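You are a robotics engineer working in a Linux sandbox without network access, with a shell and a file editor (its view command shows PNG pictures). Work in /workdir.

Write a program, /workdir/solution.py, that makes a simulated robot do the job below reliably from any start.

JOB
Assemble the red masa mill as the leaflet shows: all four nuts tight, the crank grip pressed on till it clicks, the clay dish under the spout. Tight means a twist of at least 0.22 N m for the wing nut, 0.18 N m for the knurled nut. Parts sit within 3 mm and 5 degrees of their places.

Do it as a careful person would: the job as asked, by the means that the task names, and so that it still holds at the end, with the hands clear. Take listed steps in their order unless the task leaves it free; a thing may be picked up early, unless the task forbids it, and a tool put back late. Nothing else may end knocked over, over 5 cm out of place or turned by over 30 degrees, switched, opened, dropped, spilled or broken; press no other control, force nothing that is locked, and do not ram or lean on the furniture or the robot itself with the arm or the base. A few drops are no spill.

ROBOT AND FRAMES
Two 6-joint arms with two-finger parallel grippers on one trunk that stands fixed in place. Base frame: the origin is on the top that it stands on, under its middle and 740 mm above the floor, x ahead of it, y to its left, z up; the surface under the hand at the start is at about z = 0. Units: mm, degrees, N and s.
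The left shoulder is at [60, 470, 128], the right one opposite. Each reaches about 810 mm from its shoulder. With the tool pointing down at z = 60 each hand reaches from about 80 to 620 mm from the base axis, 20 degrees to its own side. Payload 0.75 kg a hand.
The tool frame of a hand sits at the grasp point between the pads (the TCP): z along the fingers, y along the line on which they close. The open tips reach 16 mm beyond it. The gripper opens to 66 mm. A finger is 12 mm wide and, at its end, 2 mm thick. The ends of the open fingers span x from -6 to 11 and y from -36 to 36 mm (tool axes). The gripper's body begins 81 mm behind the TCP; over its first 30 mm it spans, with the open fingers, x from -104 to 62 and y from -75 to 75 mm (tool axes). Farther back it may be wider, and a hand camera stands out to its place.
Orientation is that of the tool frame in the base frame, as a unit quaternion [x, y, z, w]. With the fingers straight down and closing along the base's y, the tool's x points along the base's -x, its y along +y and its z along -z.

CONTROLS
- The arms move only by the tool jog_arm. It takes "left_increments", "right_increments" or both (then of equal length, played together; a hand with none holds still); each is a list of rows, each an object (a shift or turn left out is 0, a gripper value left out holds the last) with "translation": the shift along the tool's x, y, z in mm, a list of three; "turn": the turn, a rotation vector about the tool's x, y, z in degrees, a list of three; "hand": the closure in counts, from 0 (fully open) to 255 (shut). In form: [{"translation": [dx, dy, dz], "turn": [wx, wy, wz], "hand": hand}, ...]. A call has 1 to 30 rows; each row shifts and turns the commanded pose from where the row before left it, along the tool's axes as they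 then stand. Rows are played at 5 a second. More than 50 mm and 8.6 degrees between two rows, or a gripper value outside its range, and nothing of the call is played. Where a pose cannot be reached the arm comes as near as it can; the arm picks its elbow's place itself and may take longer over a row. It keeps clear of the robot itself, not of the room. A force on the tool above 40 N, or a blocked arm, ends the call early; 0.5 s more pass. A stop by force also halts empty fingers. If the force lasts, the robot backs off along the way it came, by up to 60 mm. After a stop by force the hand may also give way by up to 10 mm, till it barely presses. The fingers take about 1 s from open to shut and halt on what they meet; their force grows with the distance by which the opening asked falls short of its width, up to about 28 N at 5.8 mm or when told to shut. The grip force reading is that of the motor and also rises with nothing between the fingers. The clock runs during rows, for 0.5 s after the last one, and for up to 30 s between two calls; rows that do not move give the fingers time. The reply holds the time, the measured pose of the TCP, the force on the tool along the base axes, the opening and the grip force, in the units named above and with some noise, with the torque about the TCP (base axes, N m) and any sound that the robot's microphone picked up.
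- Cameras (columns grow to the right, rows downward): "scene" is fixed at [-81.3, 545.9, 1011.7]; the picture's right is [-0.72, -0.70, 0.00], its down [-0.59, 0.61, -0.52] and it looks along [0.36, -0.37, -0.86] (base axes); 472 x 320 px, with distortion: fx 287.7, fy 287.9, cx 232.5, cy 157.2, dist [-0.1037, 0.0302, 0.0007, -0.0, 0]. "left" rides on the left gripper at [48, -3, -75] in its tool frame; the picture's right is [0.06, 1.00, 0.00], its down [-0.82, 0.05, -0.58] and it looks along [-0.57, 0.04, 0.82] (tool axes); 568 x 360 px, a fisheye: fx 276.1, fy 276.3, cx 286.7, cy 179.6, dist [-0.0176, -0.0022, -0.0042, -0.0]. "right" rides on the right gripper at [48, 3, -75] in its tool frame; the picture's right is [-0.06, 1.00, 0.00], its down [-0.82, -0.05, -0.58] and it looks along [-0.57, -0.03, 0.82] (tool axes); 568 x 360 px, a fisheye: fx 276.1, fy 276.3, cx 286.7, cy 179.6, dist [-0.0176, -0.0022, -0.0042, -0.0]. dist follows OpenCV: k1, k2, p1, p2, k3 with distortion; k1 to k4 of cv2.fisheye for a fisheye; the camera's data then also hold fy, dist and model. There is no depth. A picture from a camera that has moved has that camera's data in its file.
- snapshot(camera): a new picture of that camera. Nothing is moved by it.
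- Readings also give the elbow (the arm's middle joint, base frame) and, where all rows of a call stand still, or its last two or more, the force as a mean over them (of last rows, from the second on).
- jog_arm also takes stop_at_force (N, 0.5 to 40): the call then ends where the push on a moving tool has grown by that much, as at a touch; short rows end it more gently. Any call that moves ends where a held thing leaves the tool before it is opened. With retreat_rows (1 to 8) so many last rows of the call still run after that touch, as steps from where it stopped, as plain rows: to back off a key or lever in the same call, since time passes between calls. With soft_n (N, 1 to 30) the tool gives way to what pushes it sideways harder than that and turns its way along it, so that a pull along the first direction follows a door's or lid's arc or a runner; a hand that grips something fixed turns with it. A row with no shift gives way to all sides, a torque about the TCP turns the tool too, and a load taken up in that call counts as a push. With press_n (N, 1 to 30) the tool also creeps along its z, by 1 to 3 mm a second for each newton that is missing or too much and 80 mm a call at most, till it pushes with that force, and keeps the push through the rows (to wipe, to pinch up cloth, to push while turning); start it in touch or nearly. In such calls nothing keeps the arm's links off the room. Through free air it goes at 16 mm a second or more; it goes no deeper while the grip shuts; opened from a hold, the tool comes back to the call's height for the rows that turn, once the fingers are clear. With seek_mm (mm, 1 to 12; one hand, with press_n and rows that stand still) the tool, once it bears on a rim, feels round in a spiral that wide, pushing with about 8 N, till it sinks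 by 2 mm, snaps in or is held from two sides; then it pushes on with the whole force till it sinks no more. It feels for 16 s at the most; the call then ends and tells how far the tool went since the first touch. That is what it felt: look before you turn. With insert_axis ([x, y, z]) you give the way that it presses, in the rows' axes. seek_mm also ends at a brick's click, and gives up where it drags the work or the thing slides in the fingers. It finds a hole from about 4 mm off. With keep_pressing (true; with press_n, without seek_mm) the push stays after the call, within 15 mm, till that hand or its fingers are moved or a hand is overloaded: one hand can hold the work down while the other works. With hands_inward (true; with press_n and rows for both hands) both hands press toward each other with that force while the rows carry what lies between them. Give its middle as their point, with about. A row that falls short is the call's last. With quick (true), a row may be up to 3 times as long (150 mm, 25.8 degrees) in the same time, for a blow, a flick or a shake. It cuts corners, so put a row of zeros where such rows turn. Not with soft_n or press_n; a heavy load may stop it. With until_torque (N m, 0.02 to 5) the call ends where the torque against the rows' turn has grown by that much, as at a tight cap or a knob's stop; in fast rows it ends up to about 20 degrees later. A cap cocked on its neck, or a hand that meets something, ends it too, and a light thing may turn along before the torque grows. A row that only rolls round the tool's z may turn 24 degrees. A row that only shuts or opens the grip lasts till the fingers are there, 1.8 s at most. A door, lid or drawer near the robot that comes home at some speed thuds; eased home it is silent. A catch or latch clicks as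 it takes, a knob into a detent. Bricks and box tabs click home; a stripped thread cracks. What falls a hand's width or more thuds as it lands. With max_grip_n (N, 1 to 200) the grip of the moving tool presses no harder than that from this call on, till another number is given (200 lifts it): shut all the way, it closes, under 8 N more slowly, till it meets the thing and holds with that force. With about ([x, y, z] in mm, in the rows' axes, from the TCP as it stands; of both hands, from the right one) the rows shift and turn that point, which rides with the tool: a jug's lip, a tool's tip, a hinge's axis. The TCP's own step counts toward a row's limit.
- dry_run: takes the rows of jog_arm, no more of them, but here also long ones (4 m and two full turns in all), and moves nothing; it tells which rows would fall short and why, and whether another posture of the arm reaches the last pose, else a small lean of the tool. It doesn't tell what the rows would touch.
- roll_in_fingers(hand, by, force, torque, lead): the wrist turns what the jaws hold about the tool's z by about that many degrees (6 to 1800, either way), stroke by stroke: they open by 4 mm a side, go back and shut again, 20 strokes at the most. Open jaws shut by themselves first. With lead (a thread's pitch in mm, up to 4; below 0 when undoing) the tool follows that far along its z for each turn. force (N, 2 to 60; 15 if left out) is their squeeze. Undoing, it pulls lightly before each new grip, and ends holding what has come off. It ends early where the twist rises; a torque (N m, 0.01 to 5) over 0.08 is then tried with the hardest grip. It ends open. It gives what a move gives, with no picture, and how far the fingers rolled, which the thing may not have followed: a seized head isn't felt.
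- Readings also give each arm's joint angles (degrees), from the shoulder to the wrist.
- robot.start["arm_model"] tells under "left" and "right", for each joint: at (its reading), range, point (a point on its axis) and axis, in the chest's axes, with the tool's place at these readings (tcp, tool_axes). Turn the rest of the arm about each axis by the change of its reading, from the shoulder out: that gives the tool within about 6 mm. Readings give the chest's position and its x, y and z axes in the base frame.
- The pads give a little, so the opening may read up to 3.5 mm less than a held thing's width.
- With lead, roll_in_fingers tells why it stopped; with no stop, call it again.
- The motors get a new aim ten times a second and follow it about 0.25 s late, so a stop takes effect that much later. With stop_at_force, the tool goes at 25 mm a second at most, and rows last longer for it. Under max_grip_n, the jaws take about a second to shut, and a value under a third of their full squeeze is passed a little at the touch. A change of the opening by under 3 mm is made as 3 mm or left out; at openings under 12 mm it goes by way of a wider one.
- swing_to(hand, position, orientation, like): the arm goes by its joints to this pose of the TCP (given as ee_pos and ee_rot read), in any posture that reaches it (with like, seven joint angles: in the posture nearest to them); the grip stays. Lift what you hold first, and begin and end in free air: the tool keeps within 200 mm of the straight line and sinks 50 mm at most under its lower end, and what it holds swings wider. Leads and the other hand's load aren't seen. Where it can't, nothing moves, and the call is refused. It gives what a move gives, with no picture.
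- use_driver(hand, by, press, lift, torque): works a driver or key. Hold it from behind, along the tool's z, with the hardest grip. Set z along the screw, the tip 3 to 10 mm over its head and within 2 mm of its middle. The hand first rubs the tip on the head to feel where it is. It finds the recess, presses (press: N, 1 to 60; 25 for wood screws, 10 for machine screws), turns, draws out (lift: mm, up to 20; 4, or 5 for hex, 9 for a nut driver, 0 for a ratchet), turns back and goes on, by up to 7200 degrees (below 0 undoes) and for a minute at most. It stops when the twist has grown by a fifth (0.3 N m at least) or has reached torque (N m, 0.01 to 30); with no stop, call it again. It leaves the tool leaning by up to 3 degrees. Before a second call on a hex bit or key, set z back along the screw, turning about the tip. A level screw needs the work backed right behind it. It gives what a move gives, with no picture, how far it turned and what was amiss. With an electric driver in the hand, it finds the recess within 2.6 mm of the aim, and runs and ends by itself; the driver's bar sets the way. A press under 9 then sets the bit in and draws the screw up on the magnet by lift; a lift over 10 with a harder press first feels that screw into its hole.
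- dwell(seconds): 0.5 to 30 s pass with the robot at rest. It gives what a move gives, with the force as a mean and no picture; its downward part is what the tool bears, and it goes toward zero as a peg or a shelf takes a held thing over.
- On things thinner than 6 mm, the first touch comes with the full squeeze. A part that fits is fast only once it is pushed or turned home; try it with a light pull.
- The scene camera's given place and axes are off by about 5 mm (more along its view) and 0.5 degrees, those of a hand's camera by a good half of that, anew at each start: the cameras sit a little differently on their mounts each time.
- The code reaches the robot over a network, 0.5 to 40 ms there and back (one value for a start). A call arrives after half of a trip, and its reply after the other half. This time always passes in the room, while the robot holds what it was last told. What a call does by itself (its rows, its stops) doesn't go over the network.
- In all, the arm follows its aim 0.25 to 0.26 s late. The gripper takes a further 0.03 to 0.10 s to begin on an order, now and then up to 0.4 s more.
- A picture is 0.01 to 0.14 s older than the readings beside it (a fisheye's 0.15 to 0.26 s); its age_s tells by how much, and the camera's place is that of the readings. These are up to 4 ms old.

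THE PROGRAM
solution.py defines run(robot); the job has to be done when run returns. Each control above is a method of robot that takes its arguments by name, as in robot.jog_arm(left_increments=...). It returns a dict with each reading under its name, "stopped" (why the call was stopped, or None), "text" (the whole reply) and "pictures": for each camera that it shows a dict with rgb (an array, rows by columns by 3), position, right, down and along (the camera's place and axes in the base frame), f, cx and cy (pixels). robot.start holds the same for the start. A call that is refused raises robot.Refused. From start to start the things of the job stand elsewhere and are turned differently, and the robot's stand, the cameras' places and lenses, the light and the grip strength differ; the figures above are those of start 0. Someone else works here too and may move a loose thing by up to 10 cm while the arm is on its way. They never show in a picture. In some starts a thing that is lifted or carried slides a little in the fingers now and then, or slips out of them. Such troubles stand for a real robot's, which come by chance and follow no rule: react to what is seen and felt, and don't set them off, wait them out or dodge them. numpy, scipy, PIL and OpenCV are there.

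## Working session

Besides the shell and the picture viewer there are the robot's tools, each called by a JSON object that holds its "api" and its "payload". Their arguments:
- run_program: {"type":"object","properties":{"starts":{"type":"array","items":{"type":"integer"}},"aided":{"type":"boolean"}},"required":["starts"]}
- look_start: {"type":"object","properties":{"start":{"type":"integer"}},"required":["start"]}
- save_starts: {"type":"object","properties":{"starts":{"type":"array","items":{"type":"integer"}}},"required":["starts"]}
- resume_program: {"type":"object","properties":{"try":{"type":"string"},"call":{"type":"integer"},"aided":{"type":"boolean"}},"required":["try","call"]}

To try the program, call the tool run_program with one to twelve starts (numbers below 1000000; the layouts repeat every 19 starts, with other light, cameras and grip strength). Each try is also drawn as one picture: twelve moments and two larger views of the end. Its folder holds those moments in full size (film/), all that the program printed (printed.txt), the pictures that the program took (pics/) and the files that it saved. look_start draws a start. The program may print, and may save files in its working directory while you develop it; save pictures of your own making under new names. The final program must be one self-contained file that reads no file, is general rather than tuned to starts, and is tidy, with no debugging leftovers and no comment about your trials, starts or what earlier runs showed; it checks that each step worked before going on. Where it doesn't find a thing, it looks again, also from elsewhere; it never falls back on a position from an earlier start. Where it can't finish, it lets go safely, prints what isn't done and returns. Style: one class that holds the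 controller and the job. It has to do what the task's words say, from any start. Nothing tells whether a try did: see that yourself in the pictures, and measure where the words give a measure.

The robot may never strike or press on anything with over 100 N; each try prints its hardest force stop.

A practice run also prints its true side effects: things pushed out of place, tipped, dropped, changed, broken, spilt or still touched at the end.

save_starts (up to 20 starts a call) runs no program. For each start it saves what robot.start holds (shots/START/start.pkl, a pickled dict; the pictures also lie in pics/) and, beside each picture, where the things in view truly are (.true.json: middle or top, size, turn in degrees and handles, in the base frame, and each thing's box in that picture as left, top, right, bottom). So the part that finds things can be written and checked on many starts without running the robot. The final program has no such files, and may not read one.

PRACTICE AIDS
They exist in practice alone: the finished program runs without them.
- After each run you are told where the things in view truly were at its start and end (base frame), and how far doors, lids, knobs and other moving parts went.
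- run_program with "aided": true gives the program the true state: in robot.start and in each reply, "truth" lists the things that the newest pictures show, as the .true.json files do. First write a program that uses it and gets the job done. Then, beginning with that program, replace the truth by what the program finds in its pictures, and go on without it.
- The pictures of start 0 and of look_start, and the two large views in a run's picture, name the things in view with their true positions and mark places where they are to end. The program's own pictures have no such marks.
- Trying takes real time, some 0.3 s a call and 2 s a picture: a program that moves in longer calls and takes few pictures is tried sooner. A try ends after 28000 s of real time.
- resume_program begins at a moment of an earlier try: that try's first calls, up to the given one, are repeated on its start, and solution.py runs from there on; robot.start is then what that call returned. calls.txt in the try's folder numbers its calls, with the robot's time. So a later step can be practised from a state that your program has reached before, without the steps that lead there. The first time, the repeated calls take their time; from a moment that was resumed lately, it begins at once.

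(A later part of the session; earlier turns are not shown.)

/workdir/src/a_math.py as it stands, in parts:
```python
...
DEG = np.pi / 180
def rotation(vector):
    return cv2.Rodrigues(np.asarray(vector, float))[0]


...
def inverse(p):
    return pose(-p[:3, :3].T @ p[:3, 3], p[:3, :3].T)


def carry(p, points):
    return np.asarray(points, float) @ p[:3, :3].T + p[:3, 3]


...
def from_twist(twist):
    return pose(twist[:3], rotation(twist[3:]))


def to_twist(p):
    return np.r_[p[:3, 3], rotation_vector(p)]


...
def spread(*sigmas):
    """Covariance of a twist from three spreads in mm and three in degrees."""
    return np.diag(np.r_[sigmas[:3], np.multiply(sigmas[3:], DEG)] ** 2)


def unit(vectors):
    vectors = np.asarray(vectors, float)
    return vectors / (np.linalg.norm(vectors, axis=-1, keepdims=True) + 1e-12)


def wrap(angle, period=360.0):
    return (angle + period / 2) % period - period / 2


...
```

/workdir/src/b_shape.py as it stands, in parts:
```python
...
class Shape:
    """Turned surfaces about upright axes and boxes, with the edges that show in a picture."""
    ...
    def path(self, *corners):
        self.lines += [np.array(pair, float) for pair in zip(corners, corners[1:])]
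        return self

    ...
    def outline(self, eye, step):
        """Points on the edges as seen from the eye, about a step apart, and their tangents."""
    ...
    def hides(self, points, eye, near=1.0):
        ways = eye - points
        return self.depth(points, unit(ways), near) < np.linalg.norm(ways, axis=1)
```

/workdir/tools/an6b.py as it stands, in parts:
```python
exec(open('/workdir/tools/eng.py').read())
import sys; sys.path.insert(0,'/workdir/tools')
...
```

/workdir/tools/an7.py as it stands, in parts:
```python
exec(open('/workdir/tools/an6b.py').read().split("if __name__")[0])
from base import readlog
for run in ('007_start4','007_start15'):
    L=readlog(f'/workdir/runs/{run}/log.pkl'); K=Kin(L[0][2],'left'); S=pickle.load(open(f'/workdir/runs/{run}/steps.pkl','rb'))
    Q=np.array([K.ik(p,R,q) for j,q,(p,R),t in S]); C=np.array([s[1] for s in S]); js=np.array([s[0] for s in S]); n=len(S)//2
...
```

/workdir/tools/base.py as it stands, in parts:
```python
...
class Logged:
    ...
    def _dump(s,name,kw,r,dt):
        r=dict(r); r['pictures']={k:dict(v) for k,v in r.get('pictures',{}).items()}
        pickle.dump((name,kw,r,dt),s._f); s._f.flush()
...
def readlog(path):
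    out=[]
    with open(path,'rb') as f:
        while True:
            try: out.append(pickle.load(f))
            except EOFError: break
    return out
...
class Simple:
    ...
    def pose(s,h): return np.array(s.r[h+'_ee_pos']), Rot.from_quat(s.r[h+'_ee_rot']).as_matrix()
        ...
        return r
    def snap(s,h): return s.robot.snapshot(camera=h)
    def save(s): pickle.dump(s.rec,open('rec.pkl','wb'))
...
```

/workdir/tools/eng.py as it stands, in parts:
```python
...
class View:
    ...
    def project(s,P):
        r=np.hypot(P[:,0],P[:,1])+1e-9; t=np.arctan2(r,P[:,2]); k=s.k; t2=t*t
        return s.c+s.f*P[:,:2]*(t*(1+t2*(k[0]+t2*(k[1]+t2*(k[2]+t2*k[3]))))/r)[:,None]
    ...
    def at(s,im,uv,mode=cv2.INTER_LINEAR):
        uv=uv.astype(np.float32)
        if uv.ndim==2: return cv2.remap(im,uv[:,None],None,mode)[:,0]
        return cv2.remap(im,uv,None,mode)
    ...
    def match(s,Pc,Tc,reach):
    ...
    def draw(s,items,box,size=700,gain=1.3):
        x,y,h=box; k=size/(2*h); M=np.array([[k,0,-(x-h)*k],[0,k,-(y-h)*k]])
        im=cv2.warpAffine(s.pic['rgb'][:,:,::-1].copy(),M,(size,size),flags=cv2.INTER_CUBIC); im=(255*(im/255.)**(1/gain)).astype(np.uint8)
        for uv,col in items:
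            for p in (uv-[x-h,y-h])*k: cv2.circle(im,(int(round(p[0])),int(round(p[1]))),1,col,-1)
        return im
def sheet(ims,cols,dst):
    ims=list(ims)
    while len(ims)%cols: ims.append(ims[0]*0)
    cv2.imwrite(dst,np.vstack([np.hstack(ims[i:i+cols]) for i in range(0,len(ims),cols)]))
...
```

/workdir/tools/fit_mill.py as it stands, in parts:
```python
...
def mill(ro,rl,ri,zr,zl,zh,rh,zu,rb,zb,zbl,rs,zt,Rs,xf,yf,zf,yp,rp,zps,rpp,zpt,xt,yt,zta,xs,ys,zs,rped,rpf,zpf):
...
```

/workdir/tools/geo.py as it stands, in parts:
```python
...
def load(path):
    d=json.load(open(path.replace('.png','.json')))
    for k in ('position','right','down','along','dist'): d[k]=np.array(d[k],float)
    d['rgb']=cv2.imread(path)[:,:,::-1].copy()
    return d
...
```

View /workdir/v/a.png

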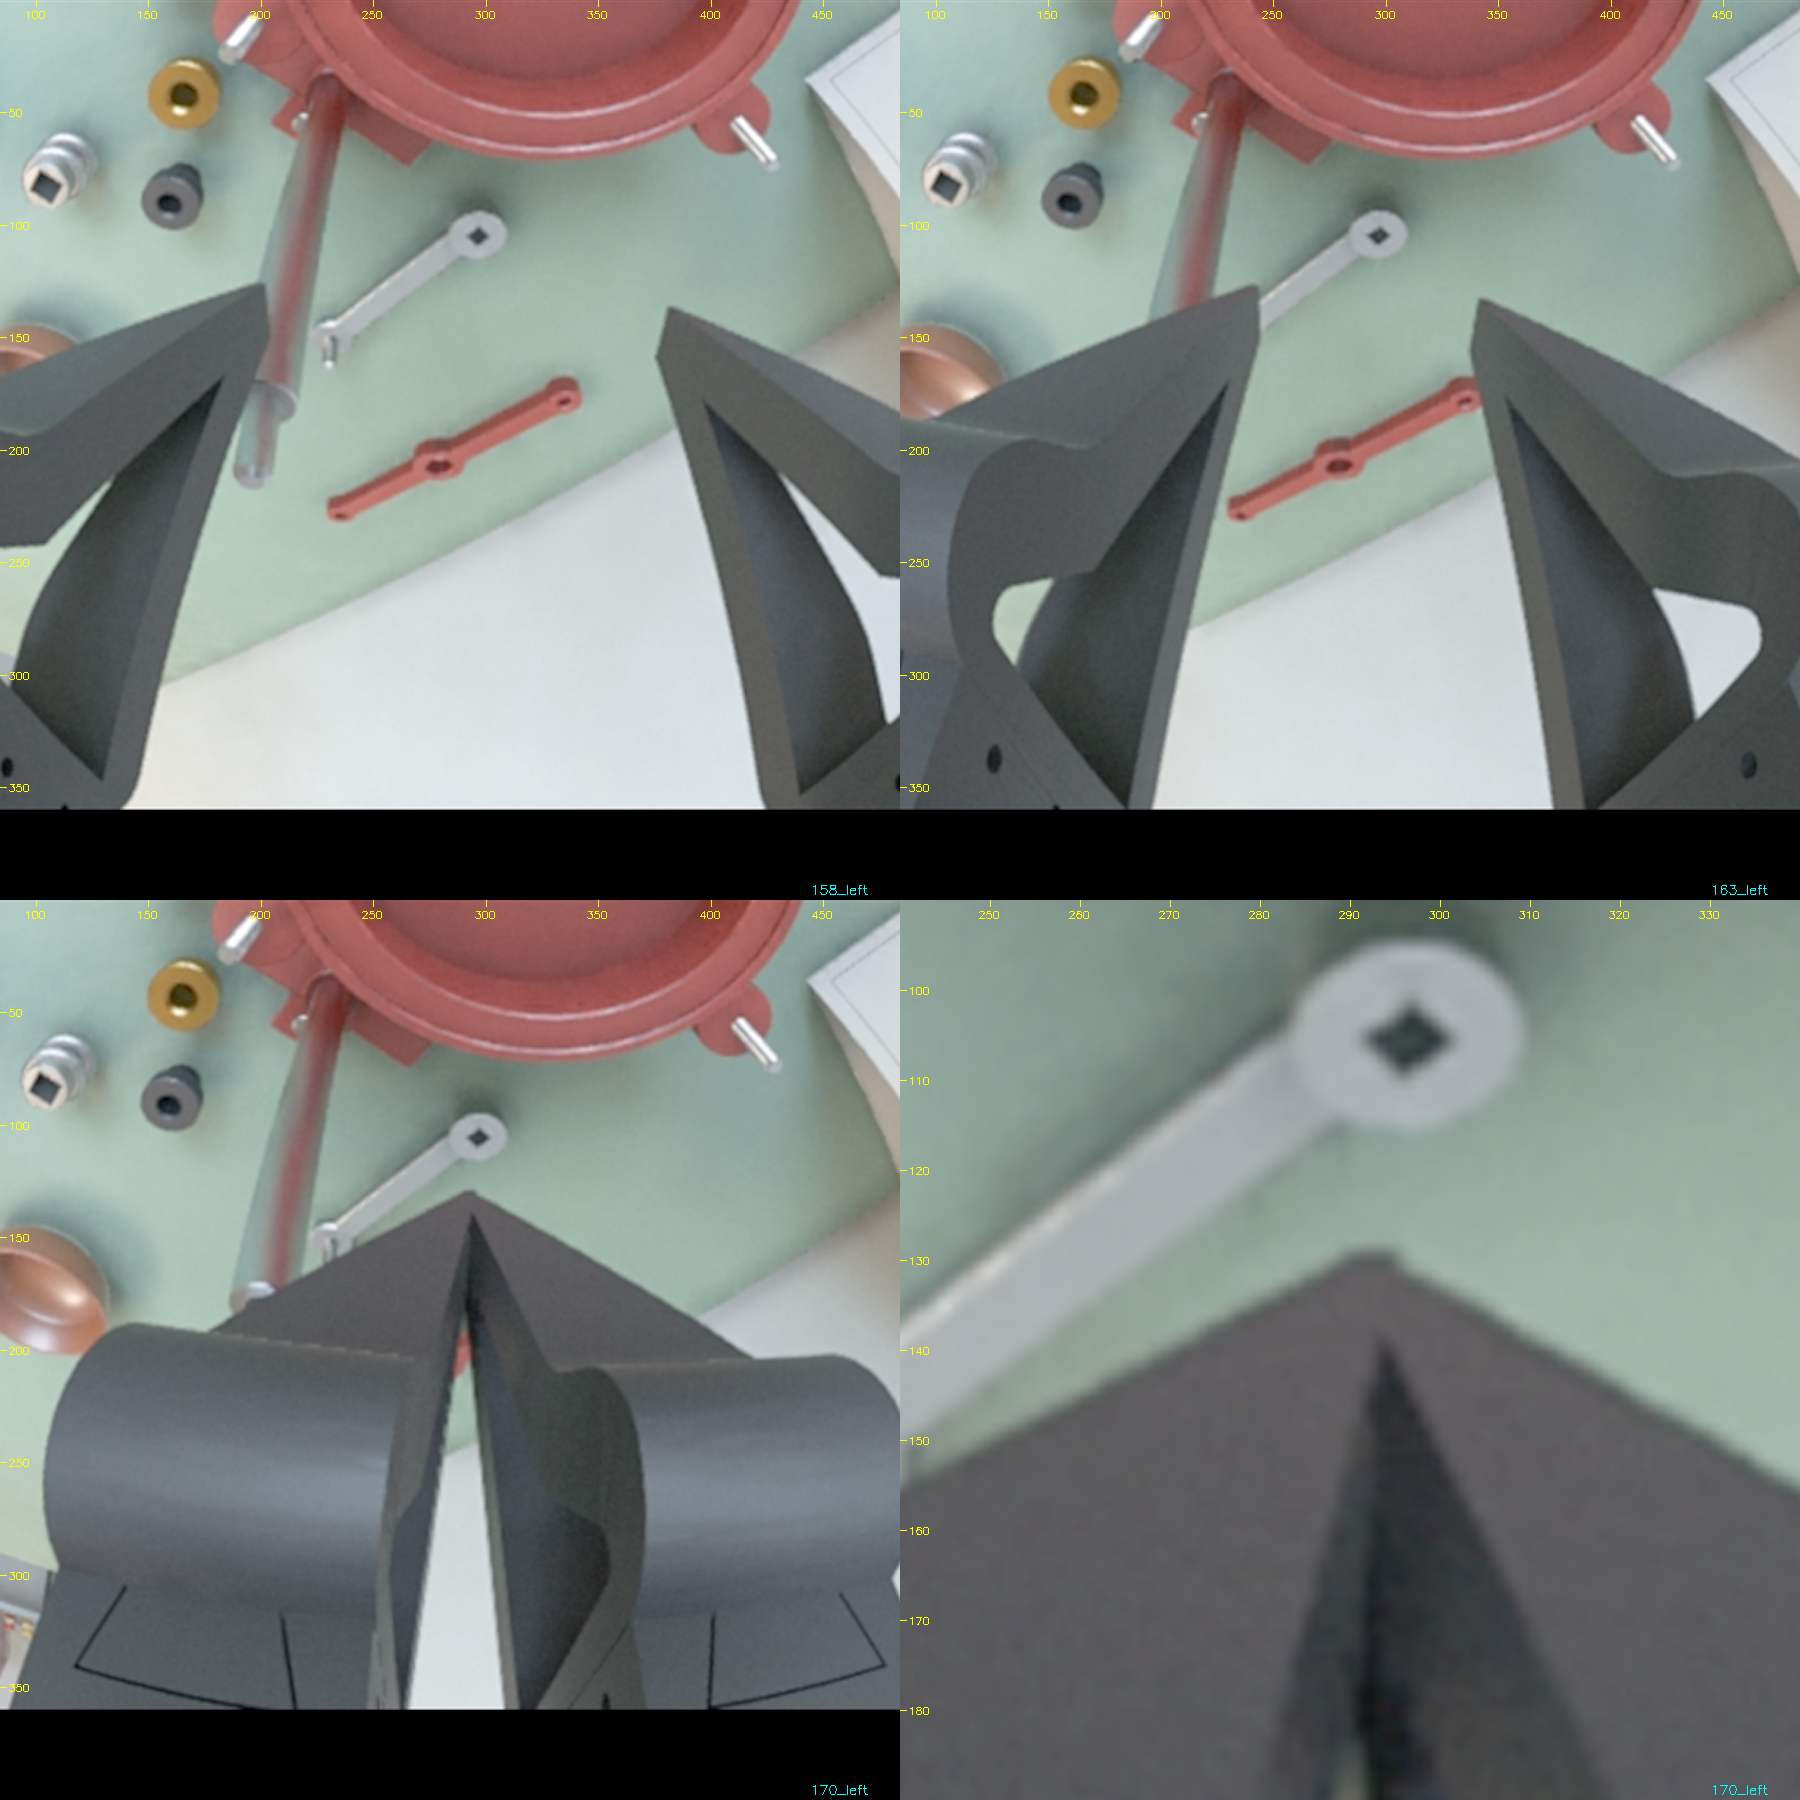

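View /workdir/v/b.png

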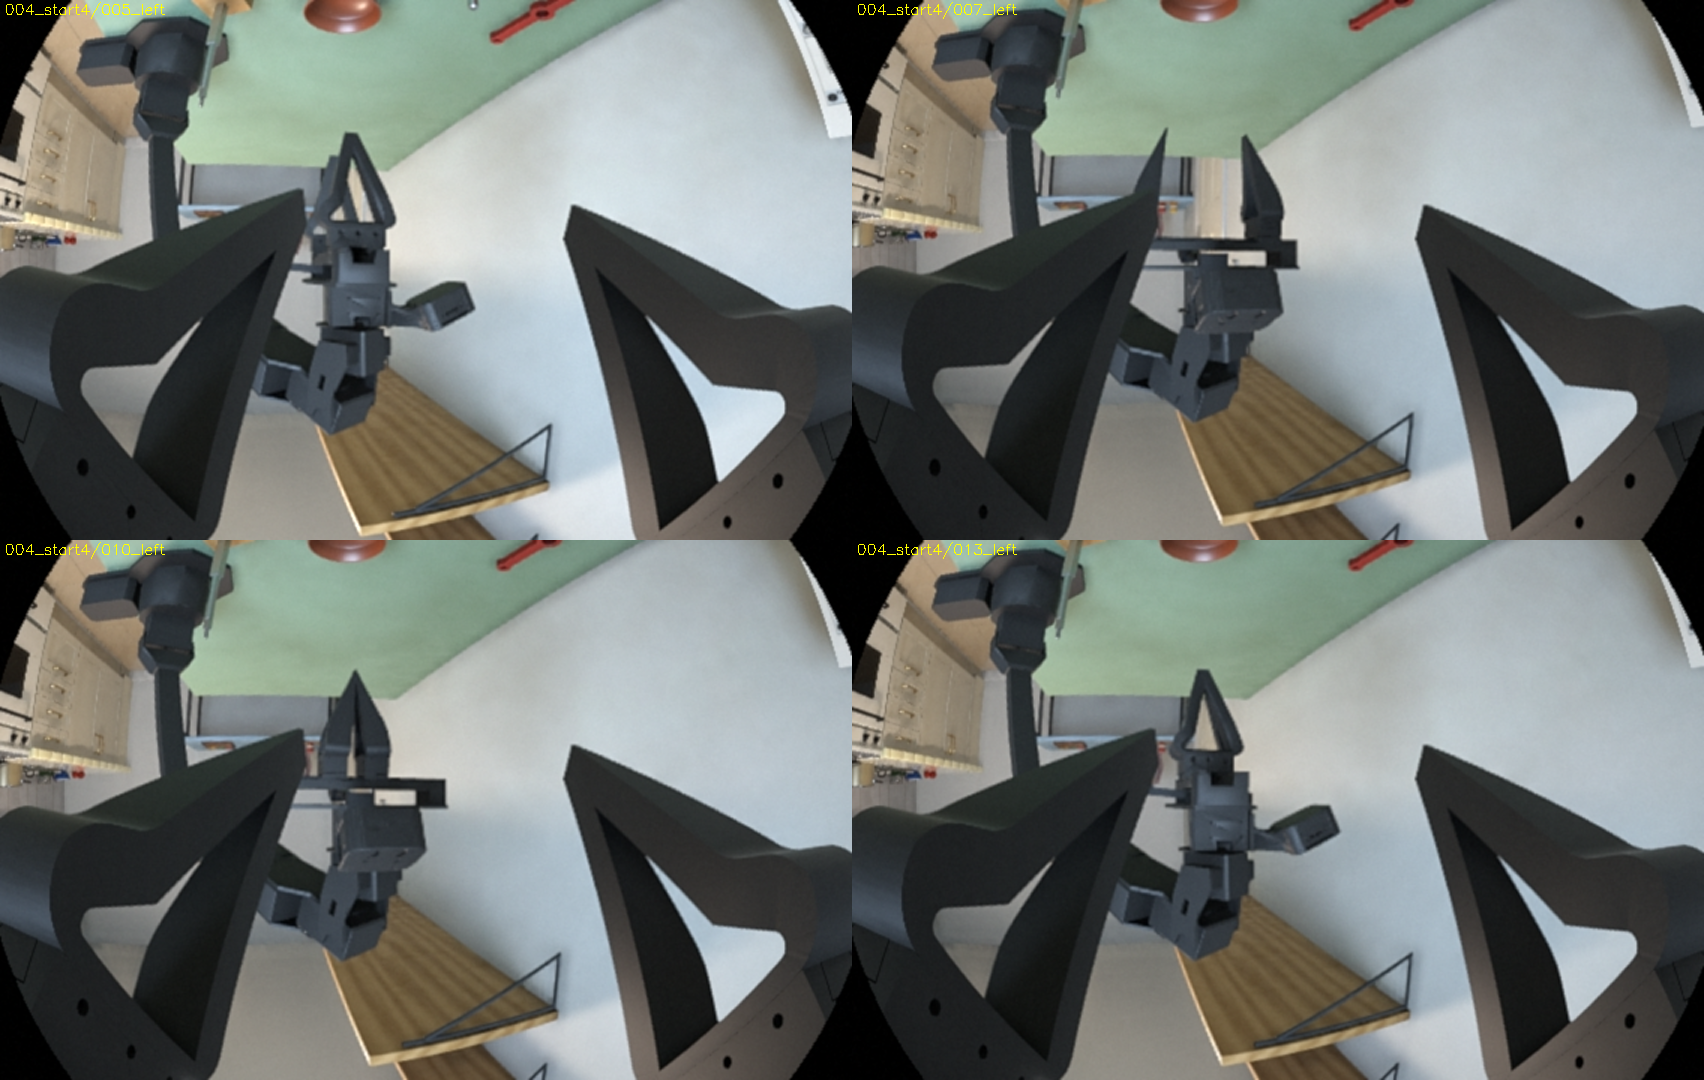

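```bash
cd /workdir && cat > tools/fit_finger.py <<'EOF'
exec(open('/workdir/tools/eng.py').read())
import sys; sys.path.insert(0,'/workdir/tools')
from base import readlog
def tool(r,h): return pose(r[h+'_ee_pos'],Rotation.from_quat(r[h+'_ee_rot']).as_matrix())
items=[]  # (group, view, width, given mount)
for s in range(19):
    r=pickle.load(open(f'/workdir/shots/{s}/start.pkl','rb'))
    for h in ('left','right'):
        v=View(r['pictures'][h]); items.append(((s,h),v,r[h+'_width'],inverse(tool(r,h))@v.cam))
G={it[0]:it[3] for it in items}
for s in (4,15,8):
    L=readlog(f'/workdir/runs/006_start{s}/log.pkl'); last=None; T=[]
    for n,kw,r,dt in L:
        if n=='snapshot':
            if kw['camera']=='left': T.append(((s,'left'),r['pictures']['left'],last['left_width'],G[s,'left']))
        else: last=r
    items+=[(g,View(p),w,m) for g,p,w,m in T[-7:-2]]
print('given mounts',np.array([m[:3,3] for (s,h),m in G.items() if h=='left']).std(0),np.array([m[:3,3] for (s,h),m in G.items() if h=='left']).mean(0))
groups=list(G)
# tip a (x,y,z), b(x,y,z); c (x,y at z=-45); a2(x,y) ; d (x,y at z=-25)
p=np.array([9,0,16, -3,0,16, -22,2, 9,2, 20,19.])
def edges(p,w):
    out=[]
    for s in (1,-1):
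        f=lambda x,y,z:np.array([x,s*(y+w/2),z])
        out+=[(f(*p[0:3]),f(*p[3:6]),8),(f(*p[3:6]),f(p[6],p[7],-45),30),(f(p[8],p[9],p[2]),f(p[10],p[11],-25),30)]
    P=np.vstack([a+np.outer((np.arange(n)+1.5)/(n+2),b-a) for a,b,n in out]); T=np.vstack([np.tile(unit(b-a),(n,1)) for a,b,n in out]); return P,T
E={g:np.eye(4) for g in groups}; p0=p.copy(); m=len(p); N=m+6*len(groups)
for reach in (24,24,16,16,12,12,8,8,6,4,4,3,3,3):
    H=np.zeros((N,N)); b=np.zeros(N); st=[]
    for g,v,w,mt in items:
        rel=inverse(mt@E[g]); P,T=edges(p,w); Pc=carry(rel,P); uv,n,d,wt,Gd=v.match(Pc,T@rel[:3,:3].T,reach)
        # dark inside only
        dark=np.abs(v.at(v.image,uv+n*(d[:,None]+2.5)).mean(1)-v.at(v.image,uv+n*(d[:,None]-2.5)).mean(1))/v.at(v.level,uv); wt=wt*np.clip(dark*2,0,1)
        Jm=np.zeros((len(d),N)); i=m+6*groups.index(g); Jm[:,i:i+6]=-np.c_[Gd,np.cross(Pc,Gd)]
        for k in range(m): Jm[:,k]=(((edges(p+1e-4*np.eye(m)[k],w)[0]-P)/1e-4)@rel[:3,:3].T*Gd).sum(1)
        wt=wt/(1+(d/(reach/4))**2)**2/1; H+=Jm.T@(Jm*wt[:,None]); b+=Jm.T@(wt*d); st.append((np.sqrt((wt*d*d).sum()/wt.sum()),wt.mean()))
    for g in groups:
        i=m+6*groups.index(g); W=np.linalg.inv(spread(2,2,3,.3,.3,.3)); H[i:i+6,i:i+6]+=W; b[i:i+6]-=W@to_twist(E[g])
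    H[:m,:m]+=np.eye(m)/10**2; b[:m]+=(p0-p)/10**2; dx=np.linalg.solve(H,b); p=p+dx[:m]
    for k,g in enumerate(groups): E[g]=E[g]@from_twist(dx[m+6*k:m+6*k+6])
print(p,np.sqrt(np.diag(np.linalg.inv(H))[:m])); print(np.array(st).T)
X=np.array([to_twist(E[g]) for g in groups]); X[:,3:]/=DEG; print('std',X.std(0),'mean',X.mean(0))
for g in groups:
    if g[0] in (4,15,8): x=to_twist(E[g]); print(g,x[:3],x[3:]/DEG)
ims=[]
for k in (0,9,17,39,41,42):
    g,v,w,mt=items[k]; ims.append(v.draw([(v.project(carry(inverse(mt@E[g]),edges(p,w)[0])),(0,255,255))],(284,220,200),600,1.6))
sheet(ims,3,'/workdir/v/a.png'); pickle.dump((p,G,E),open('/workdir/v/finger.pkl','wb'))
EOF
python tools/fit_finger.py
```

```text
given mounts [0.45 0.36 0.2 ] [ 47.62  -2.74 -75.63]
[  8.95  -0.03  16.86  -1.01  -0.08  16.82 -23.59   6.25   8.82   1.96  17.13  20.33] [10.    0.11  0.52  0.4   0.04  0.47  0.48  0.07  0.41  0.35  0.37  0.34]
[[0.16 0.16 0.28 0.18 0.15 0.18 0.18 0.13 0.16 0.11 0.17 0.26 0.14 0.14 0.19 0.21 0.16 0.14 0.16 0.12 0.17 0.16 0.12 0.14 0.17 0.11 0.18 0.13 0.2  0.12 0.13 0.25 0.13 0.12 0.19 0.12 0.15 0.12 0.11
  0.11 0.13 0.23 0.23 0.13 0.11 0.12 0.14 0.16 0.12 0.12 0.11 0.16 0.2 ]
 [0.72 0.73 0.28 0.43 0.77 0.72 0.6  0.71 0.71 0.77 0.76 0.28 0.82 0.72 0.61 0.37 0.69 0.74 0.7  0.77 0.7  0.69 0.8  0.81 0.74 0.84 0.7  0.74 0.72 0.79 0.82 0.39 0.76 0.82 0.71 0.75 0.79 0.78 0.91
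  0.93 0.9  0.79 0.79 0.88 0.92 0.89 0.9  0.89 0.91 0.88 0.92 0.85 0.78]]
std [1.62 2.28 4.07 0.12 0.16 0.15] mean [ 0.15 -0.04 -0.07 -0.    0.07  0.05]
(4, 'left') [-1.18 -3.42  1.5 ] [ 0.15  0.11 -0.2 ]
(4, 'right') [-1.03 -0.75 -0.12] [0.02 0.03 0.21]
(8, 'left') [ 1.33 -0.91  3.58] [0.27 0.21 0.08]
(8, 'right') [-2.11 -1.2   2.04] [-0.14  0.07  0.13]
(15, 'left') [-3.04 -0.25 -1.38] [-0.05 -0.03  0.1 ]
(15, 'right') [-0.16  4.    0.88] [-0.18  0.19 -0.16]
```

View /workdir/v/a.png

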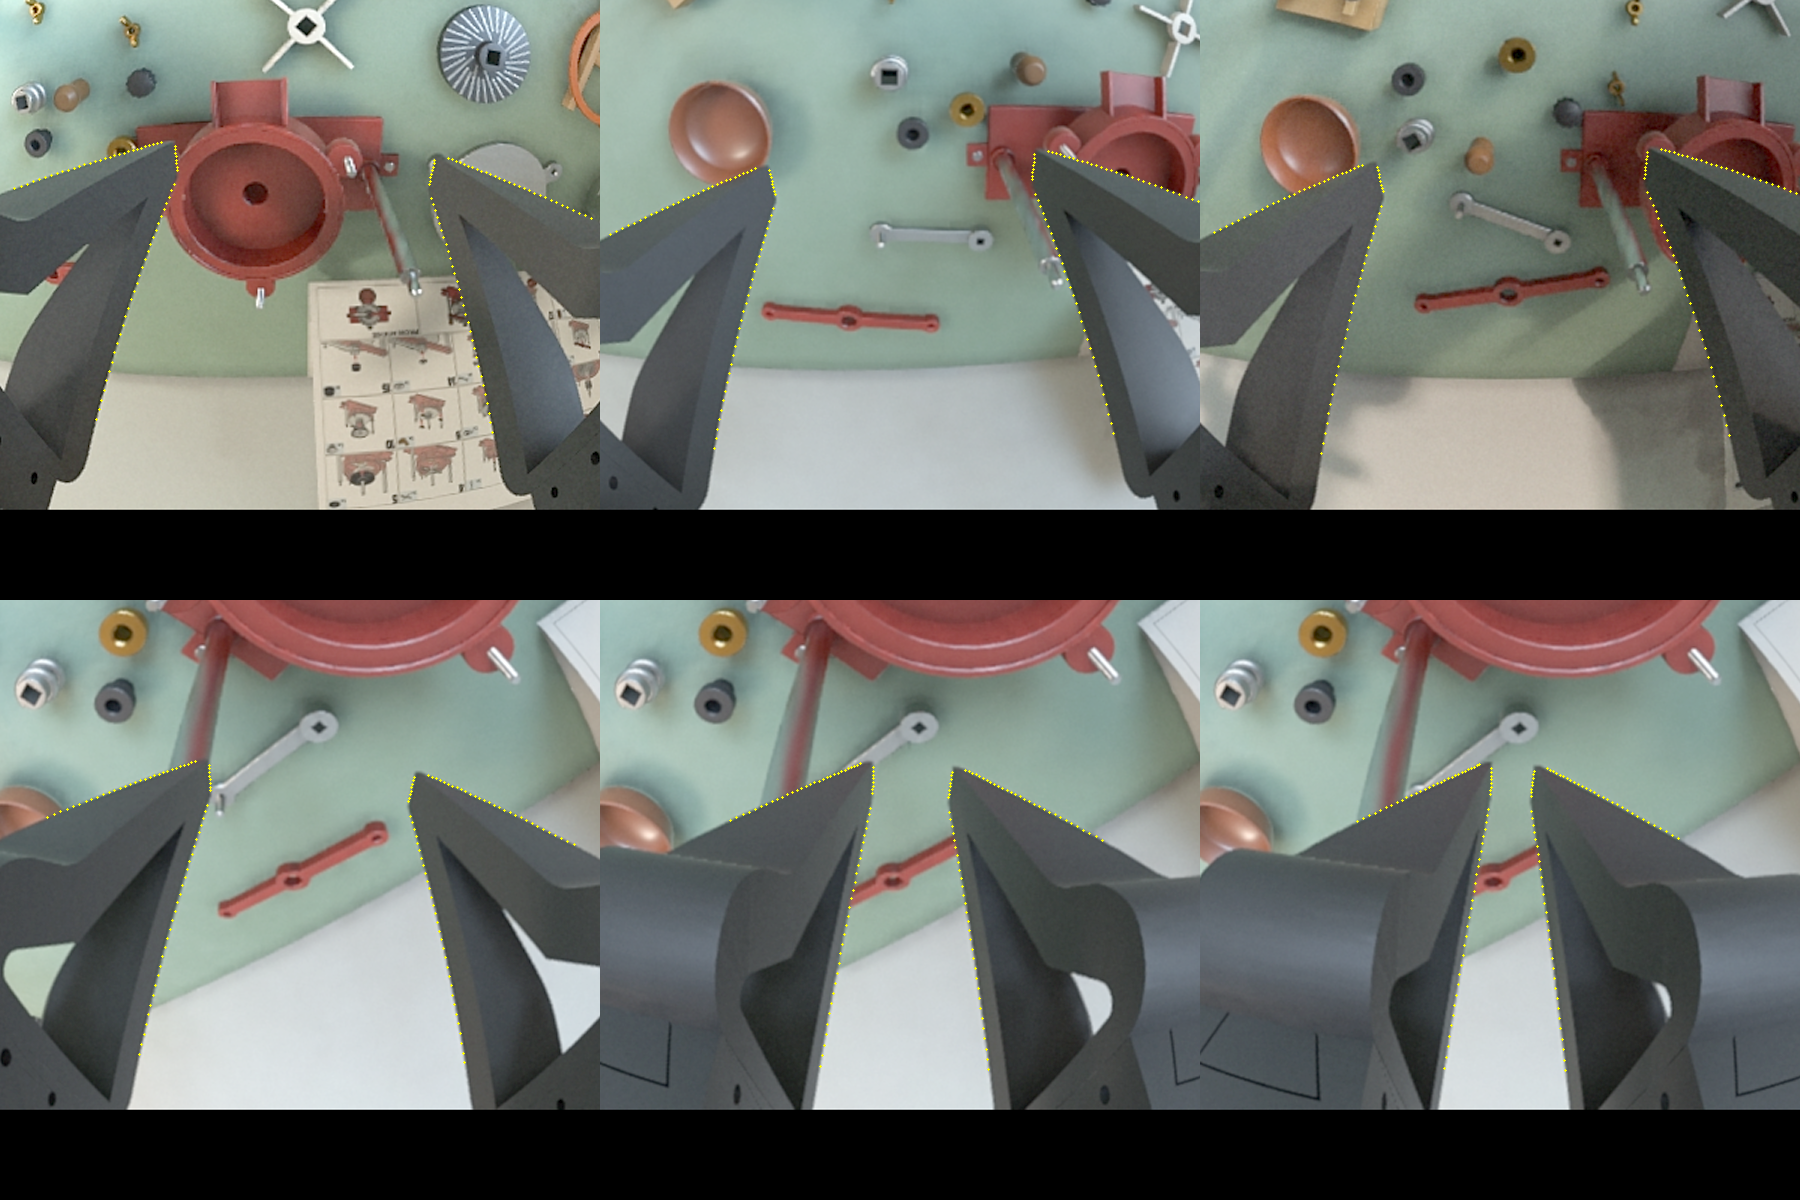

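```bash
cd /workdir
cat > src/c_view.py <<'EOF'


# ----------------------------------------------------------------------------------------------
# Pictures: fitting a shape's edges to those in a hand camera's picture.
# ----------------------------------------------------------------------------------------------

class Fit:
    """A pose in the camera's frame, with what the edges tell about it and how well they match."""

    def __init__(self, place, information, pull, support, count):
        self.place, self.information, self.pull, self.support, self.count = place, information, pull, support, count

    def softened(self, floor):
        """Information and pull, given an error of this covariance that the edges cannot show."""
        soften = np.linalg.inv(np.eye(6) + self.information @ floor)
        return soften @ self.information, soften @ self.pull


class View:
    """One fisheye picture, with its edges and the place that it was taken from."""

    def __init__(self, picture):
        self.focus = np.array([picture['f'], picture['fy']])
        self.centre = np.array([picture['cx'], picture['cy']])
        self.lens = np.array(picture['dist'], float)
        axes = np.array([picture['right'], picture['down'], picture['along']]).T
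        self.camera = pose(picture['position'], Rotation.from_matrix(axes).as_matrix())
        self.image = cv2.GaussianBlur(np.asarray(picture['rgb'], np.float32), (0, 0), 0.7)
        level = cv2.GaussianBlur(self.image.mean(2), (0, 0), 2)[..., None] + 20
        self.slope_x = cv2.Scharr(self.image, -1, 1, 0) / 32 / level
        self.slope_y = cv2.Scharr(self.image, -1, 0, 1) / 32 / level
        self.open = np.zeros(self.image.shape[:2], np.uint8)
        cv2.circle(self.open, tuple(int(c) for c in self.centre), 280, 1, -1)
        self.open[:2] = self.open[-2:] = self.open[:, :2] = self.open[:, -2:] = 0
        self.blurred = {}

    def project(self, points):
        off = np.hypot(points[..., 0], points[..., 1]) + 1e-9
        t = np.arctan2(off, points[..., 2])
        bent = t * (1 + t * t * np.polyval(self.lens[::-1], np.minimum(t * t, 1.7)))
        return self.centre + self.focus * points[..., :2] * (bent / off)[..., None]

    def rays(self, pixels):
        flat = (np.atleast_2d(pixels) - self.centre) / self.focus
        t = bent = np.linalg.norm(flat, axis=1) + 1e-9
        for _ in range(5):
            t = bent / (1 + t * t * np.polyval(self.lens[::-1], t * t))
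        return np.c_[flat * (np.sin(t) / bent)[:, None], np.cos(t)]

    @staticmethod
    def at(image, pixels, mode=cv2.INTER_LINEAR):
        grid = np.asarray(pixels, np.float32)
        if grid.ndim == 3:
            return cv2.remap(image, grid, None, mode)
        if not len(grid):
            return np.zeros((0,) + image.shape[2:], image.dtype)
        return cv2.remap(image, grid[:, None], None, mode)[:, 0]

    def shows(self, points):
        return (self.at(self.open, self.project(points), cv2.INTER_NEAREST) > 0) & (points[..., 2] > 0)

    def cover(self, points):
        """Leaves out what lies behind a polygon of points in the camera's frame."""
        polygon = np.round(self.project(points)).astype(np.int32)
        cv2.fillPoly(self.open, [polygon], 0)
        cv2.polylines(self.open, [polygon], True, 0, 4)

    def directions(self, blur):
        """Edge strength with its doubled angle as two channels, so that clutter averages out."""
        if blur not in self.blurred:
            xx, yy, xy = ((a * b).sum(2) for a, b in ((self.slope_x, self.slope_x), (self.slope_y, self.slope_y),
                                                      (self.slope_x, self.slope_y)))
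            field = np.dstack([xx - yy, 2 * xy]) * (self.open / (xx + yy + 0.05 ** 2))[..., None]
            self.blurred[blur] = cv2.GaussianBlur(field.astype(np.float32), (0, 0), blur)
        return self.blurred[blur]

    def visible(self, shape, place, others=()):
        """The points and tangents of a shape's edges that this picture would show."""
        eye = inverse(place)[:3, 3]
        points, tangents = shape.outline(eye, np.clip(np.linalg.norm(eye) / 110, 0.7, 4.0))
        seen = self.shows(carry(place, points))
        seen[seen] = ~shape.hides(points[seen], eye)
        for other, its_place in others:
            into = inverse(its_place)
            seen[seen] = ~other.hides(carry(into @ place, points[seen]), into[:3, 3])
        return points[seen], tangents[seen]

    def normals(self, points, tangents):
        pixels = self.project(points)
        along = unit(self.project(points + 0.1 * tangents) - pixels)
        return pixels, np.stack([-along[..., 1], along[..., 0]], -1)

    def match(self, points, tangents, reach):
        """For each edge point: pixels to the picture's edge, a weight, and how a twist moves it."""
        pixels, normal = self.normals(points, tangents)
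        steps = np.arange(-reach, reach + 0.01, 0.5)
        grid = pixels[:, None] + steps[None, :, None] * normal[:, None]
        x, y = (self.at(slope, grid, cv2.INTER_CUBIC) for slope in (self.slope_x, self.slope_y))
        across = np.linalg.norm(x * normal[:, None, :1] + y * normal[:, None, 1:], axis=2)
        along = np.linalg.norm(x * normal[:, None, 1:] - y * normal[:, None, :1], axis=2)
        strength = np.maximum(across - along, 0) * self.at(self.open, grid, cv2.INTER_NEAREST)
        strength = (strength ** 2 / (strength ** 2 + 0.04 ** 2))[:, 1:-1]
        strength *= (across[:, 1:-1] >= across[:, :-2]) & (across[:, 1:-1] > across[:, 2:])
        best, each = (strength * np.exp(-2 * (steps[1:-1] / reach) ** 2)).argmax(1), np.arange(len(points))
        before, top, after = (across[each, best + i] for i in range(3))
        weight = strength[each, best]
        gap = (steps[best + 1] + 0.25 * (before - after) / np.minimum(before - 2 * top + after, -1e-9)) * (weight > 0)
        moves = ((self.project(points[:, None] + 0.05 * np.eye(3)) - pixels[:, None]) * normal[:, None]).sum(2) / 0.05
        return gap, weight, np.c_[moves, np.cross(points, moves)]

    def refine(self, points, tangents, place, expected, doubt, reaches):
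        """Draws the edges onto the picture's, held back by the expected place and the doubt about it."""
        hold = np.linalg.inv(doubt)
        for reach in reaches:
            gap, weight, moves = self.match(carry(place, points), tangents @ place[:3, :3].T, reach)
            trust = weight / (1 + (4 * gap / reach) ** 2) ** 2
            information, pull = moves.T @ (moves * trust[:, None]), moves.T @ (trust * gap)
            step = np.linalg.solve(information + hold, pull - hold @ to_twist(place @ inverse(expected)))
            place = from_twist(step) @ place
        support = np.mean(weight * np.exp(-0.5 * ((gap - moves @ step) / 0.7) ** 2))
        return Fit(place, information, pull - information @ step, support, len(points))

    def guesses(self, points, tangents, expected, doubt, keep):
        """The likeliest of many places drawn within the doubt, and how many pixels they may be off."""
        thin = slice(None, None, max(1, len(points) // 150))
        placed = carry(expected, points[thin])
        pixels, normal = self.normals(placed, tangents[thin] @ expected[:3, :3].T)
        root = np.linalg.cholesky(doubt)
        moved = placed[None] + 0.01 * (root.T[:, None, :3] + np.cross(root.T[:, None, 3:], placed[None]))
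        moves = (self.project(moved) - pixels) / 0.01
        scatter = np.sqrt((moves ** 2).sum((0, 2)).mean())
        if scatter < 1.5:
            return [expected], 4
        draws = np.random.default_rng(0).normal(0, 1.3, (int(np.clip(40 * scatter ** 2, 300, 8000)), 6))
        blur = 1.0 if scatter < 8 else 2.0
        field = self.at(self.directions(blur), pixels + np.tensordot(draws, moves, 1))
        doubled = np.c_[normal[:, 0] ** 2 - normal[:, 1] ** 2, 2 * normal[:, 0] * normal[:, 1]]
        score = (field * doubled).sum(2).mean(1) - 0.002 * (draws ** 2).sum(1)
        return [from_twist(root @ draws[i]) @ expected for i in np.argsort(-score)[:keep]], 4 + 2 * blur

    def fit(self, shape, expected, doubt, others=(), keep=4):
        """Finds a shape near its expected place in the camera's frame; None if too little of it shows."""
        points, tangents = self.visible(shape, expected, others)
        if len(points) < 12:
            return None
        starts, reach = self.guesses(points, tangents, expected, doubt, keep)
        fits = [self.refine(points, tangents, start, expected, doubt, (reach, reach, 4, 4, 3))
                for start in [expected] + [start for start in starts if start is not expected]]
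        best = max(fits, key=lambda fit: fit.support)
        points, tangents = self.visible(shape, best.place, others)
        return self.refine(points, tangents, best.place, expected, doubt, (3, 3, 2.5)) if len(points) >= 12 else None
EOF
cat > src/d_arm.py <<'EOF'


# ----------------------------------------------------------------------------------------------
# One arm: its joints, its errors, its hand and the room that it takes.
# ----------------------------------------------------------------------------------------------

JOINTS = [0, 1, 3, 4, 5, 6]


def angle_about(axis, a, b):
    return np.degrees(np.arctan2(axis @ np.cross(a, b), a @ b - (a @ axis) * (b @ axis)))


def finger_edges(width):
    """The edges of the two fingers that stand out in the hand's own picture."""
    shape = Shape()
    for side in (1, -1):
        inner, outer = (np.array(corners) * (1, side, 1) + (0, side * width / 2, 0) for corners in (
            [(8.3, 0, 16), (-0.7, -0.1, 16), (-23.2, 6.25, -45.8)], [(9.4, 2.5, 14.9), (17.5, 20.3, -25.8)]))
        shape.path(*inner).path(*outer)
    return shape


def finger_covers(width):
    """For each finger, a polygon that hides what the finger hides from the hand's own camera."""
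    corners = np.array([(9.2, 0, 16), (-0.7, 0, 16), (-27, 7.3, -56), (10, 5, -80), (25, 90, -85), (31, 90, -42),
                        (22, 27, -34), (17.5, 20.3, -25.8), (9.2, 2, 16), (9.2, 0, 16)])
    polygon = np.vstack([np.linspace(a, b, 6) for a, b in zip(corners, corners[1:])])
    return [polygon * (1, side, 1) + (0, side * width / 2, 0) for side in (1, -1)]


class Arm:
    """Kinematics from the robot's arm model, with the joint and camera errors found so far."""

    def __init__(self, side, start):
        model, chest = start['arm_model'][side], np.array(start['chest position'])
        self.side = side
        self.zero = np.array(model['at'])[JOINTS]
        self.limits = np.array(model['range'])[JOINTS]
        self.points = np.array(model['point'])[JOINTS] + chest
        self.axes = unit(np.array(model['axis'])[JOINTS])
        self.rest = pose(model['tcp'] + chest, Rotation.from_matrix(np.transpose(model['tool_axes'])).as_matrix())
        self.shoulder = self.points[1]
        self.offsets = np.zeros(6)
        self.read(start)
        self.given_mount = inverse(self.forward(self.joints)) @ View(start['pictures'][side]).camera
        self.mount = self.given_mount

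    def read(self, reply):
        side = self.side
        self.reading = pose(reply[side + '_ee_pos'], Rotation.from_quat(reply[side + '_ee_rot']).as_matrix())
        coarse = np.array(reply[side + '_joint angles'])[JOINTS]
        self.joints = self.solve(self.reading, coarse)
        self.joints = coarse if self.joints is None else self.joints
        self.width = reply[side + '_width']

    def chain(self, joints):
        frames = [np.eye(4)]
        for point, axis, angle in zip(self.points, self.axes, (joints - self.zero) * DEG):
            turn = rotation(axis * angle)
            frames.append(frames[-1] @ pose(point - turn @ point, turn))
        return frames

    def forward(self, joints):
        return self.chain(joints)[-1] @ self.rest

    def twists(self, joints):
        """Columns: the twist of the tool in the base frame for a degree of each joint."""
        columns = []
        for frame, point, axis in zip(self.chain(joints), self.points, self.axes):
            axis = frame[:3, :3] @ axis
            columns.append(np.r_[np.cross(carry(frame, point), axis), axis] * DEG)
        return np.transpose(columns)

    def solve(self, target, like=None):
        """The joints for a tool pose, with the elbow up; None where the wrist is out of reach."""
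        axes, upper, fore = self.axes, self.points[2] - self.shoulder, self.points[4] - self.points[2]
        wrist = carry(target @ inverse(self.rest), self.points[4]) - self.shoulder
        bend = (wrist @ wrist - upper @ upper - fore @ fore) / (2 * np.linalg.norm(upper) * np.linalg.norm(fore))
        if abs(bend) >= 1:
            return None
        turns = np.zeros(6)
        turns[2] = np.degrees(np.arccos(bend)) - angle_about(axes[2], upper, fore)
        turns[0] = angle_about(axes[0], upper + fore, wrist)
        waist, elbow = rotation(axes[0] * turns[0] * DEG), rotation(axes[2] * turns[2] * DEG)
        turns[1] = angle_about(axes[1], upper + elbow @ fore, waist.T @ wrist)
        hand = (waist @ rotation(axes[1] * turns[1] * DEG) @ elbow).T @ target[:3, :3]
        pitch = np.degrees(np.arccos(np.clip(unit(fore) @ hand[:, 2], -1, 1)))
        turns[4] = pitch - angle_about(axes[4], fore, self.rest[:3, 2])
        pitched = rotation(axes[4] * turns[4] * DEG) @ self.rest[:3, :3]
        turns[3] = angle_about(axes[3], pitched[:, 2], hand[:, 2])
        turns[5] = angle_about(axes[5], self.rest[:3, 0], self.rest[:3, :3] @ pitched.T
                               @ rotation(-axes[3] * turns[3] * DEG) @ hand[:, 0])
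        joints = wrap(self.zero + turns)
        return joints if like is None else like + wrap(joints - like)

    def tool(self, joints=None):
        """Where the tool truly is at these joint readings."""
        return self.forward((self.joints if joints is None else joints) + self.offsets)

    def joints_for(self, tool, margin=5.0):
        """The joint readings at which the tool is truly at this pose; None unless well within reach."""
        joints = self.solve(tool)
        if joints is None:
            return None
        joints = joints - self.offsets
        inside = (joints > self.limits[:, 0] + margin) & (joints < self.limits[:, 1] - margin)
        return joints if inside.all() and joints[2] > 20 + margin and joints[4] > 10 + margin else None

    def calibration(self):
        return np.r_[self.offsets, to_twist(inverse(self.given_mount) @ self.mount)]

    def adjust(self, change):
        self.offsets = self.offsets + change[:6]
        self.mount = self.mount @ from_twist(change[6:])
EOF
cat > tools/dev.py <<'EOF'
import glob as _g, pickle, json, sys, time
for _f in sorted(_g.glob('/workdir/src/*.py')): exec(compile(open(_f).read(),_f,'exec'))
sys.path.insert(0,'/workdir/tools')
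from base import readlog
np.set_printoptions(precision=2,suppress=True,linewidth=220)
def draw(v,items,box,size=600,gain=1.4):
    x,y,h=box; k=size/(2*h); M=np.array([[k,0,-(x-h)*k],[0,k,-(y-h)*k]])
    src=getattr(v,'rgb',v.image)
    im=cv2.warpAffine(np.ascontiguousarray(src[:,:,::-1]).astype(np.uint8),M,(size,size),flags=cv2.INTER_CUBIC); im=(255*(im/255.)**(1/gain)).astype(np.uint8)
    for uv,col in items:
        for p in (uv-[x-h,y-h])*k:
            if np.isfinite(p).all() and abs(p).max()<1e4: cv2.circle(im,(int(round(p[0])),int(round(p[1]))),1,col,-1)
    return im
def sheet(ims,cols,dst='/workdir/v/a.png'):
    ims=list(ims)
    while len(ims)%cols: ims.append(ims[0]*0)
    cv2.imwrite(dst,np.vstack([np.hstack(ims[i:i+cols]) for i in range(0,len(ims),cols)]))
def overlay(v,sh,rel,size=450,pad=1.3,text='',others=(),dots=True):
    P,T=v.visible(sh,rel,others)
    if len(P)<2: return np.zeros((size,size,3),np.uint8)
    uv=v.project(carry(rel,P)); c=(uv.max(0)+uv.min(0))/2; h=max((uv.max(0)-uv.min(0)).max()/2*pad,12)
    im=draw(v,[(uv,(255,0,255))] if dots else [],(c[0],c[1],h),size); cv2.putText(im,text,(4,14),0,0.5,(0,255,255)); return im
def shots_of(run):
    """(index, side, picture, last reading) for each snapshot of a logged run"""
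    L=readlog(f'/workdir/runs/{run}/log.pkl'); last=L[0][2]; out=[]
    for i,(n,kw,r,dt) in enumerate(L):
        if n=='snapshot': out.append((i,kw['camera'],r['pictures'][kw['camera']],last))
        elif 'left_ee_pos' in r: last=r
    return L[0][2],out
EOF
cat > /tmp/t.py <<'EOF'
exec(open('/workdir/tools/dev.py').read())
start,S=shots_of('006_start4')
for h in ('left','right'):
    a=Arm(h,start); rng=np.random.default_rng(0); E=[]
    t=time.time()
    for i in range(200):
        q=np.r_[rng.uniform(-20,90),rng.uniform(-20,40),rng.uniform(25,110),rng.uniform(-60,60),rng.uniform(20,120),rng.uniform(-170,170)]
        q2=a.solve(a.forward(q)); E.append(np.r_[q2-q,to_twist(inverse(a.forward(q))@a.forward(q2))])
    print(h,np.abs(E).max(0),(time.time()-t)/200, a.given_mount[:3,3])
    print(np.array([ (a.read(s[3]),a.joints-np.array(s[3][h+'_joint angles'])[JOINTS])[1] for s in S]).std(0))
EOF
python /tmp/t.py
```

```text
left [0.26 0.04 0.09 0.21 0.09 0.2  0.43 0.23 0.1  0.   0.   0.  ] 0.0010673809051513672 [ 47.56  -3.49 -75.75]
[0.04 0.07 0.12 0.07 0.09 0.07]
right [0.02 0.02 0.05 0.23 0.08 0.22 0.38 0.25 0.07 0.   0.   0.  ] 0.0010669898986816406 [ 47.34   4.1  -74.55]
[0.05 0.05 0.07 0.06 0.07 0.06]
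```

```bash
cd /workdir && python - <<'EOF'
s=open('src/d_arm.py').read()
s=s.replace("""        self.rest = pose(model['tcp'] + chest, Rotation.from_matrix(np.transpose(model['tool_axes'])).as_matrix())
""","""        along = self.axes[5] * np.sign(self.axes[5] @ model['tool_axes'][2])
        across = unit(np.cross(along, model['tool_axes'][0]))
        self.rest = pose(model['tcp'] + chest, np.transpose([np.cross(across, along), across, along]))
""").replace("inverse(self.forward(self.joints)) @ View","inverse(self.rest) @ View")
open('src/d_arm.py','w').write(s)
EOF
python /tmp/t.py
cat > tools/cal6.py <<'EOF'
# joint calibration + mill shape from logged mill views, with fingers
exec(open('/workdir/tools/dev.py').read())
exec(open('/workdir/tools/fit_mill.py').read().split("if __name__")[0].split('\n',1)[1])
par=pickle.load(open('/workdir/v/mill.pkl','rb'))[1]
def load(run):
    start,S=shots_of(run); arms={h:Arm(h,start) for h in ('left','right')}; old=pickle.load(open(f'/workdir/v/{run}.pkl','rb'))[1]; D=[]
    for (i,h,pic,last),o in zip(S,old):
        a=arms[h]; a.read(last); v=View(pic); v.q=a.solve(v.camera@inverse(a.given_mount),a.joints); v.h=h; v.w=a.width; v.moved=np.linalg.norm(a.forward(v.q)[:3,3]-a.reading[:3,3]); v.i=i
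        v.f=v.fit(finger_edges(v.w),inverse(a.given_mount),spread(2,3,3.5,.3,.3,.3)) if v.w>15 else None
        for p in finger_covers(v.w): v.cover(carry(v.f.place if v.f else inverse(a.given_mount),p))
        v.rel=o['rel']; D.append(v)
    return arms,D
if __name__=='__main__':
    arms,D=load(sys.argv[1]); sh=mill(**par)
    for v in D:
        t=time.time(); f=v.fit(sh,v.rel,spread(3,3,3,1,1,1)); 
        e=to_twist(f.place@inverse(v.rel)); m=to_twist(inverse(arms[v.h].given_mount)@inverse(v.f.place)) if v.f else np.zeros(6)
        print(v.i,v.h[0],'%.2f'%f.support,f.count,'%.2fs'%(time.time()-t),'moved %.1f'%v.moved,e[:3],e[3:]/DEG,'fing %.2f'%(v.f.support if v.f else 0),m[:3],m[3:]/DEG)
    sheet([cv2.resize((D[i].image*(0.4+0.6*D[i].open[...,None]))[:,:,::-1],None,fx=1,fy=1) for i in (0,35,37,39,45,46)],3)
EOF
python tools/cal6.py 006_start4 | awk 'NR%2==1'
```

```text
left [0.26 0.04 0.09 0.26 0.03 0.05 0.13 0.1  0.1  0.   0.   0.  ] 0.0010879182815551759 [ 47.84  -3.15 -75.78]
[0.04 0.1  0.18 0.07 0.12 0.07]
right [0.02 0.02 0.05 0.02 0.02 0.03 0.08 0.09 0.07 0.   0.   0.  ] 0.001096045970916748 [ 47.12   4.24 -74.87]
[0.05 0.05 0.06 0.06 0.06 0.06]Traceback (most recent call last):
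  File "/workdir/tools/cal6.py", line 14, in <module>
    arms,D=load(sys.argv[1]); sh=mill(**par)
           ~~~~^^^^^^^^^^^^^
  File "/workdir/tools/cal6.py", line 8, in load
    a=arms[h]; a.read(last); v=View(pic); v.q=a.solve(v.camera@inverse(a.given_mount),a.joints); v.h=h; v.w=a.width; v.moved=np.linalg.norm(a.forward(v.q)[:3,3]-a.reading[:3,3]); v.i=i
                                                                                                                                            ~~~~~~~~~^^^^^
  File "/workdir/src/d_arm.py", line 67, in forward
    return self.chain(joints)[-1] @ self.rest
           ~~~~~~~~~~^^^^^^^^
  File "/workdir/src/d_arm.py", line 61, in chain
    for point, axis, angle in zip(self.points, self.axes, (joints - self.zero) * DEG):
                                                           ~~~~~~~^~~~~~~~~~~
TypeError: unsupported operand type(s) for -: 'NoneType' and 'float'
```

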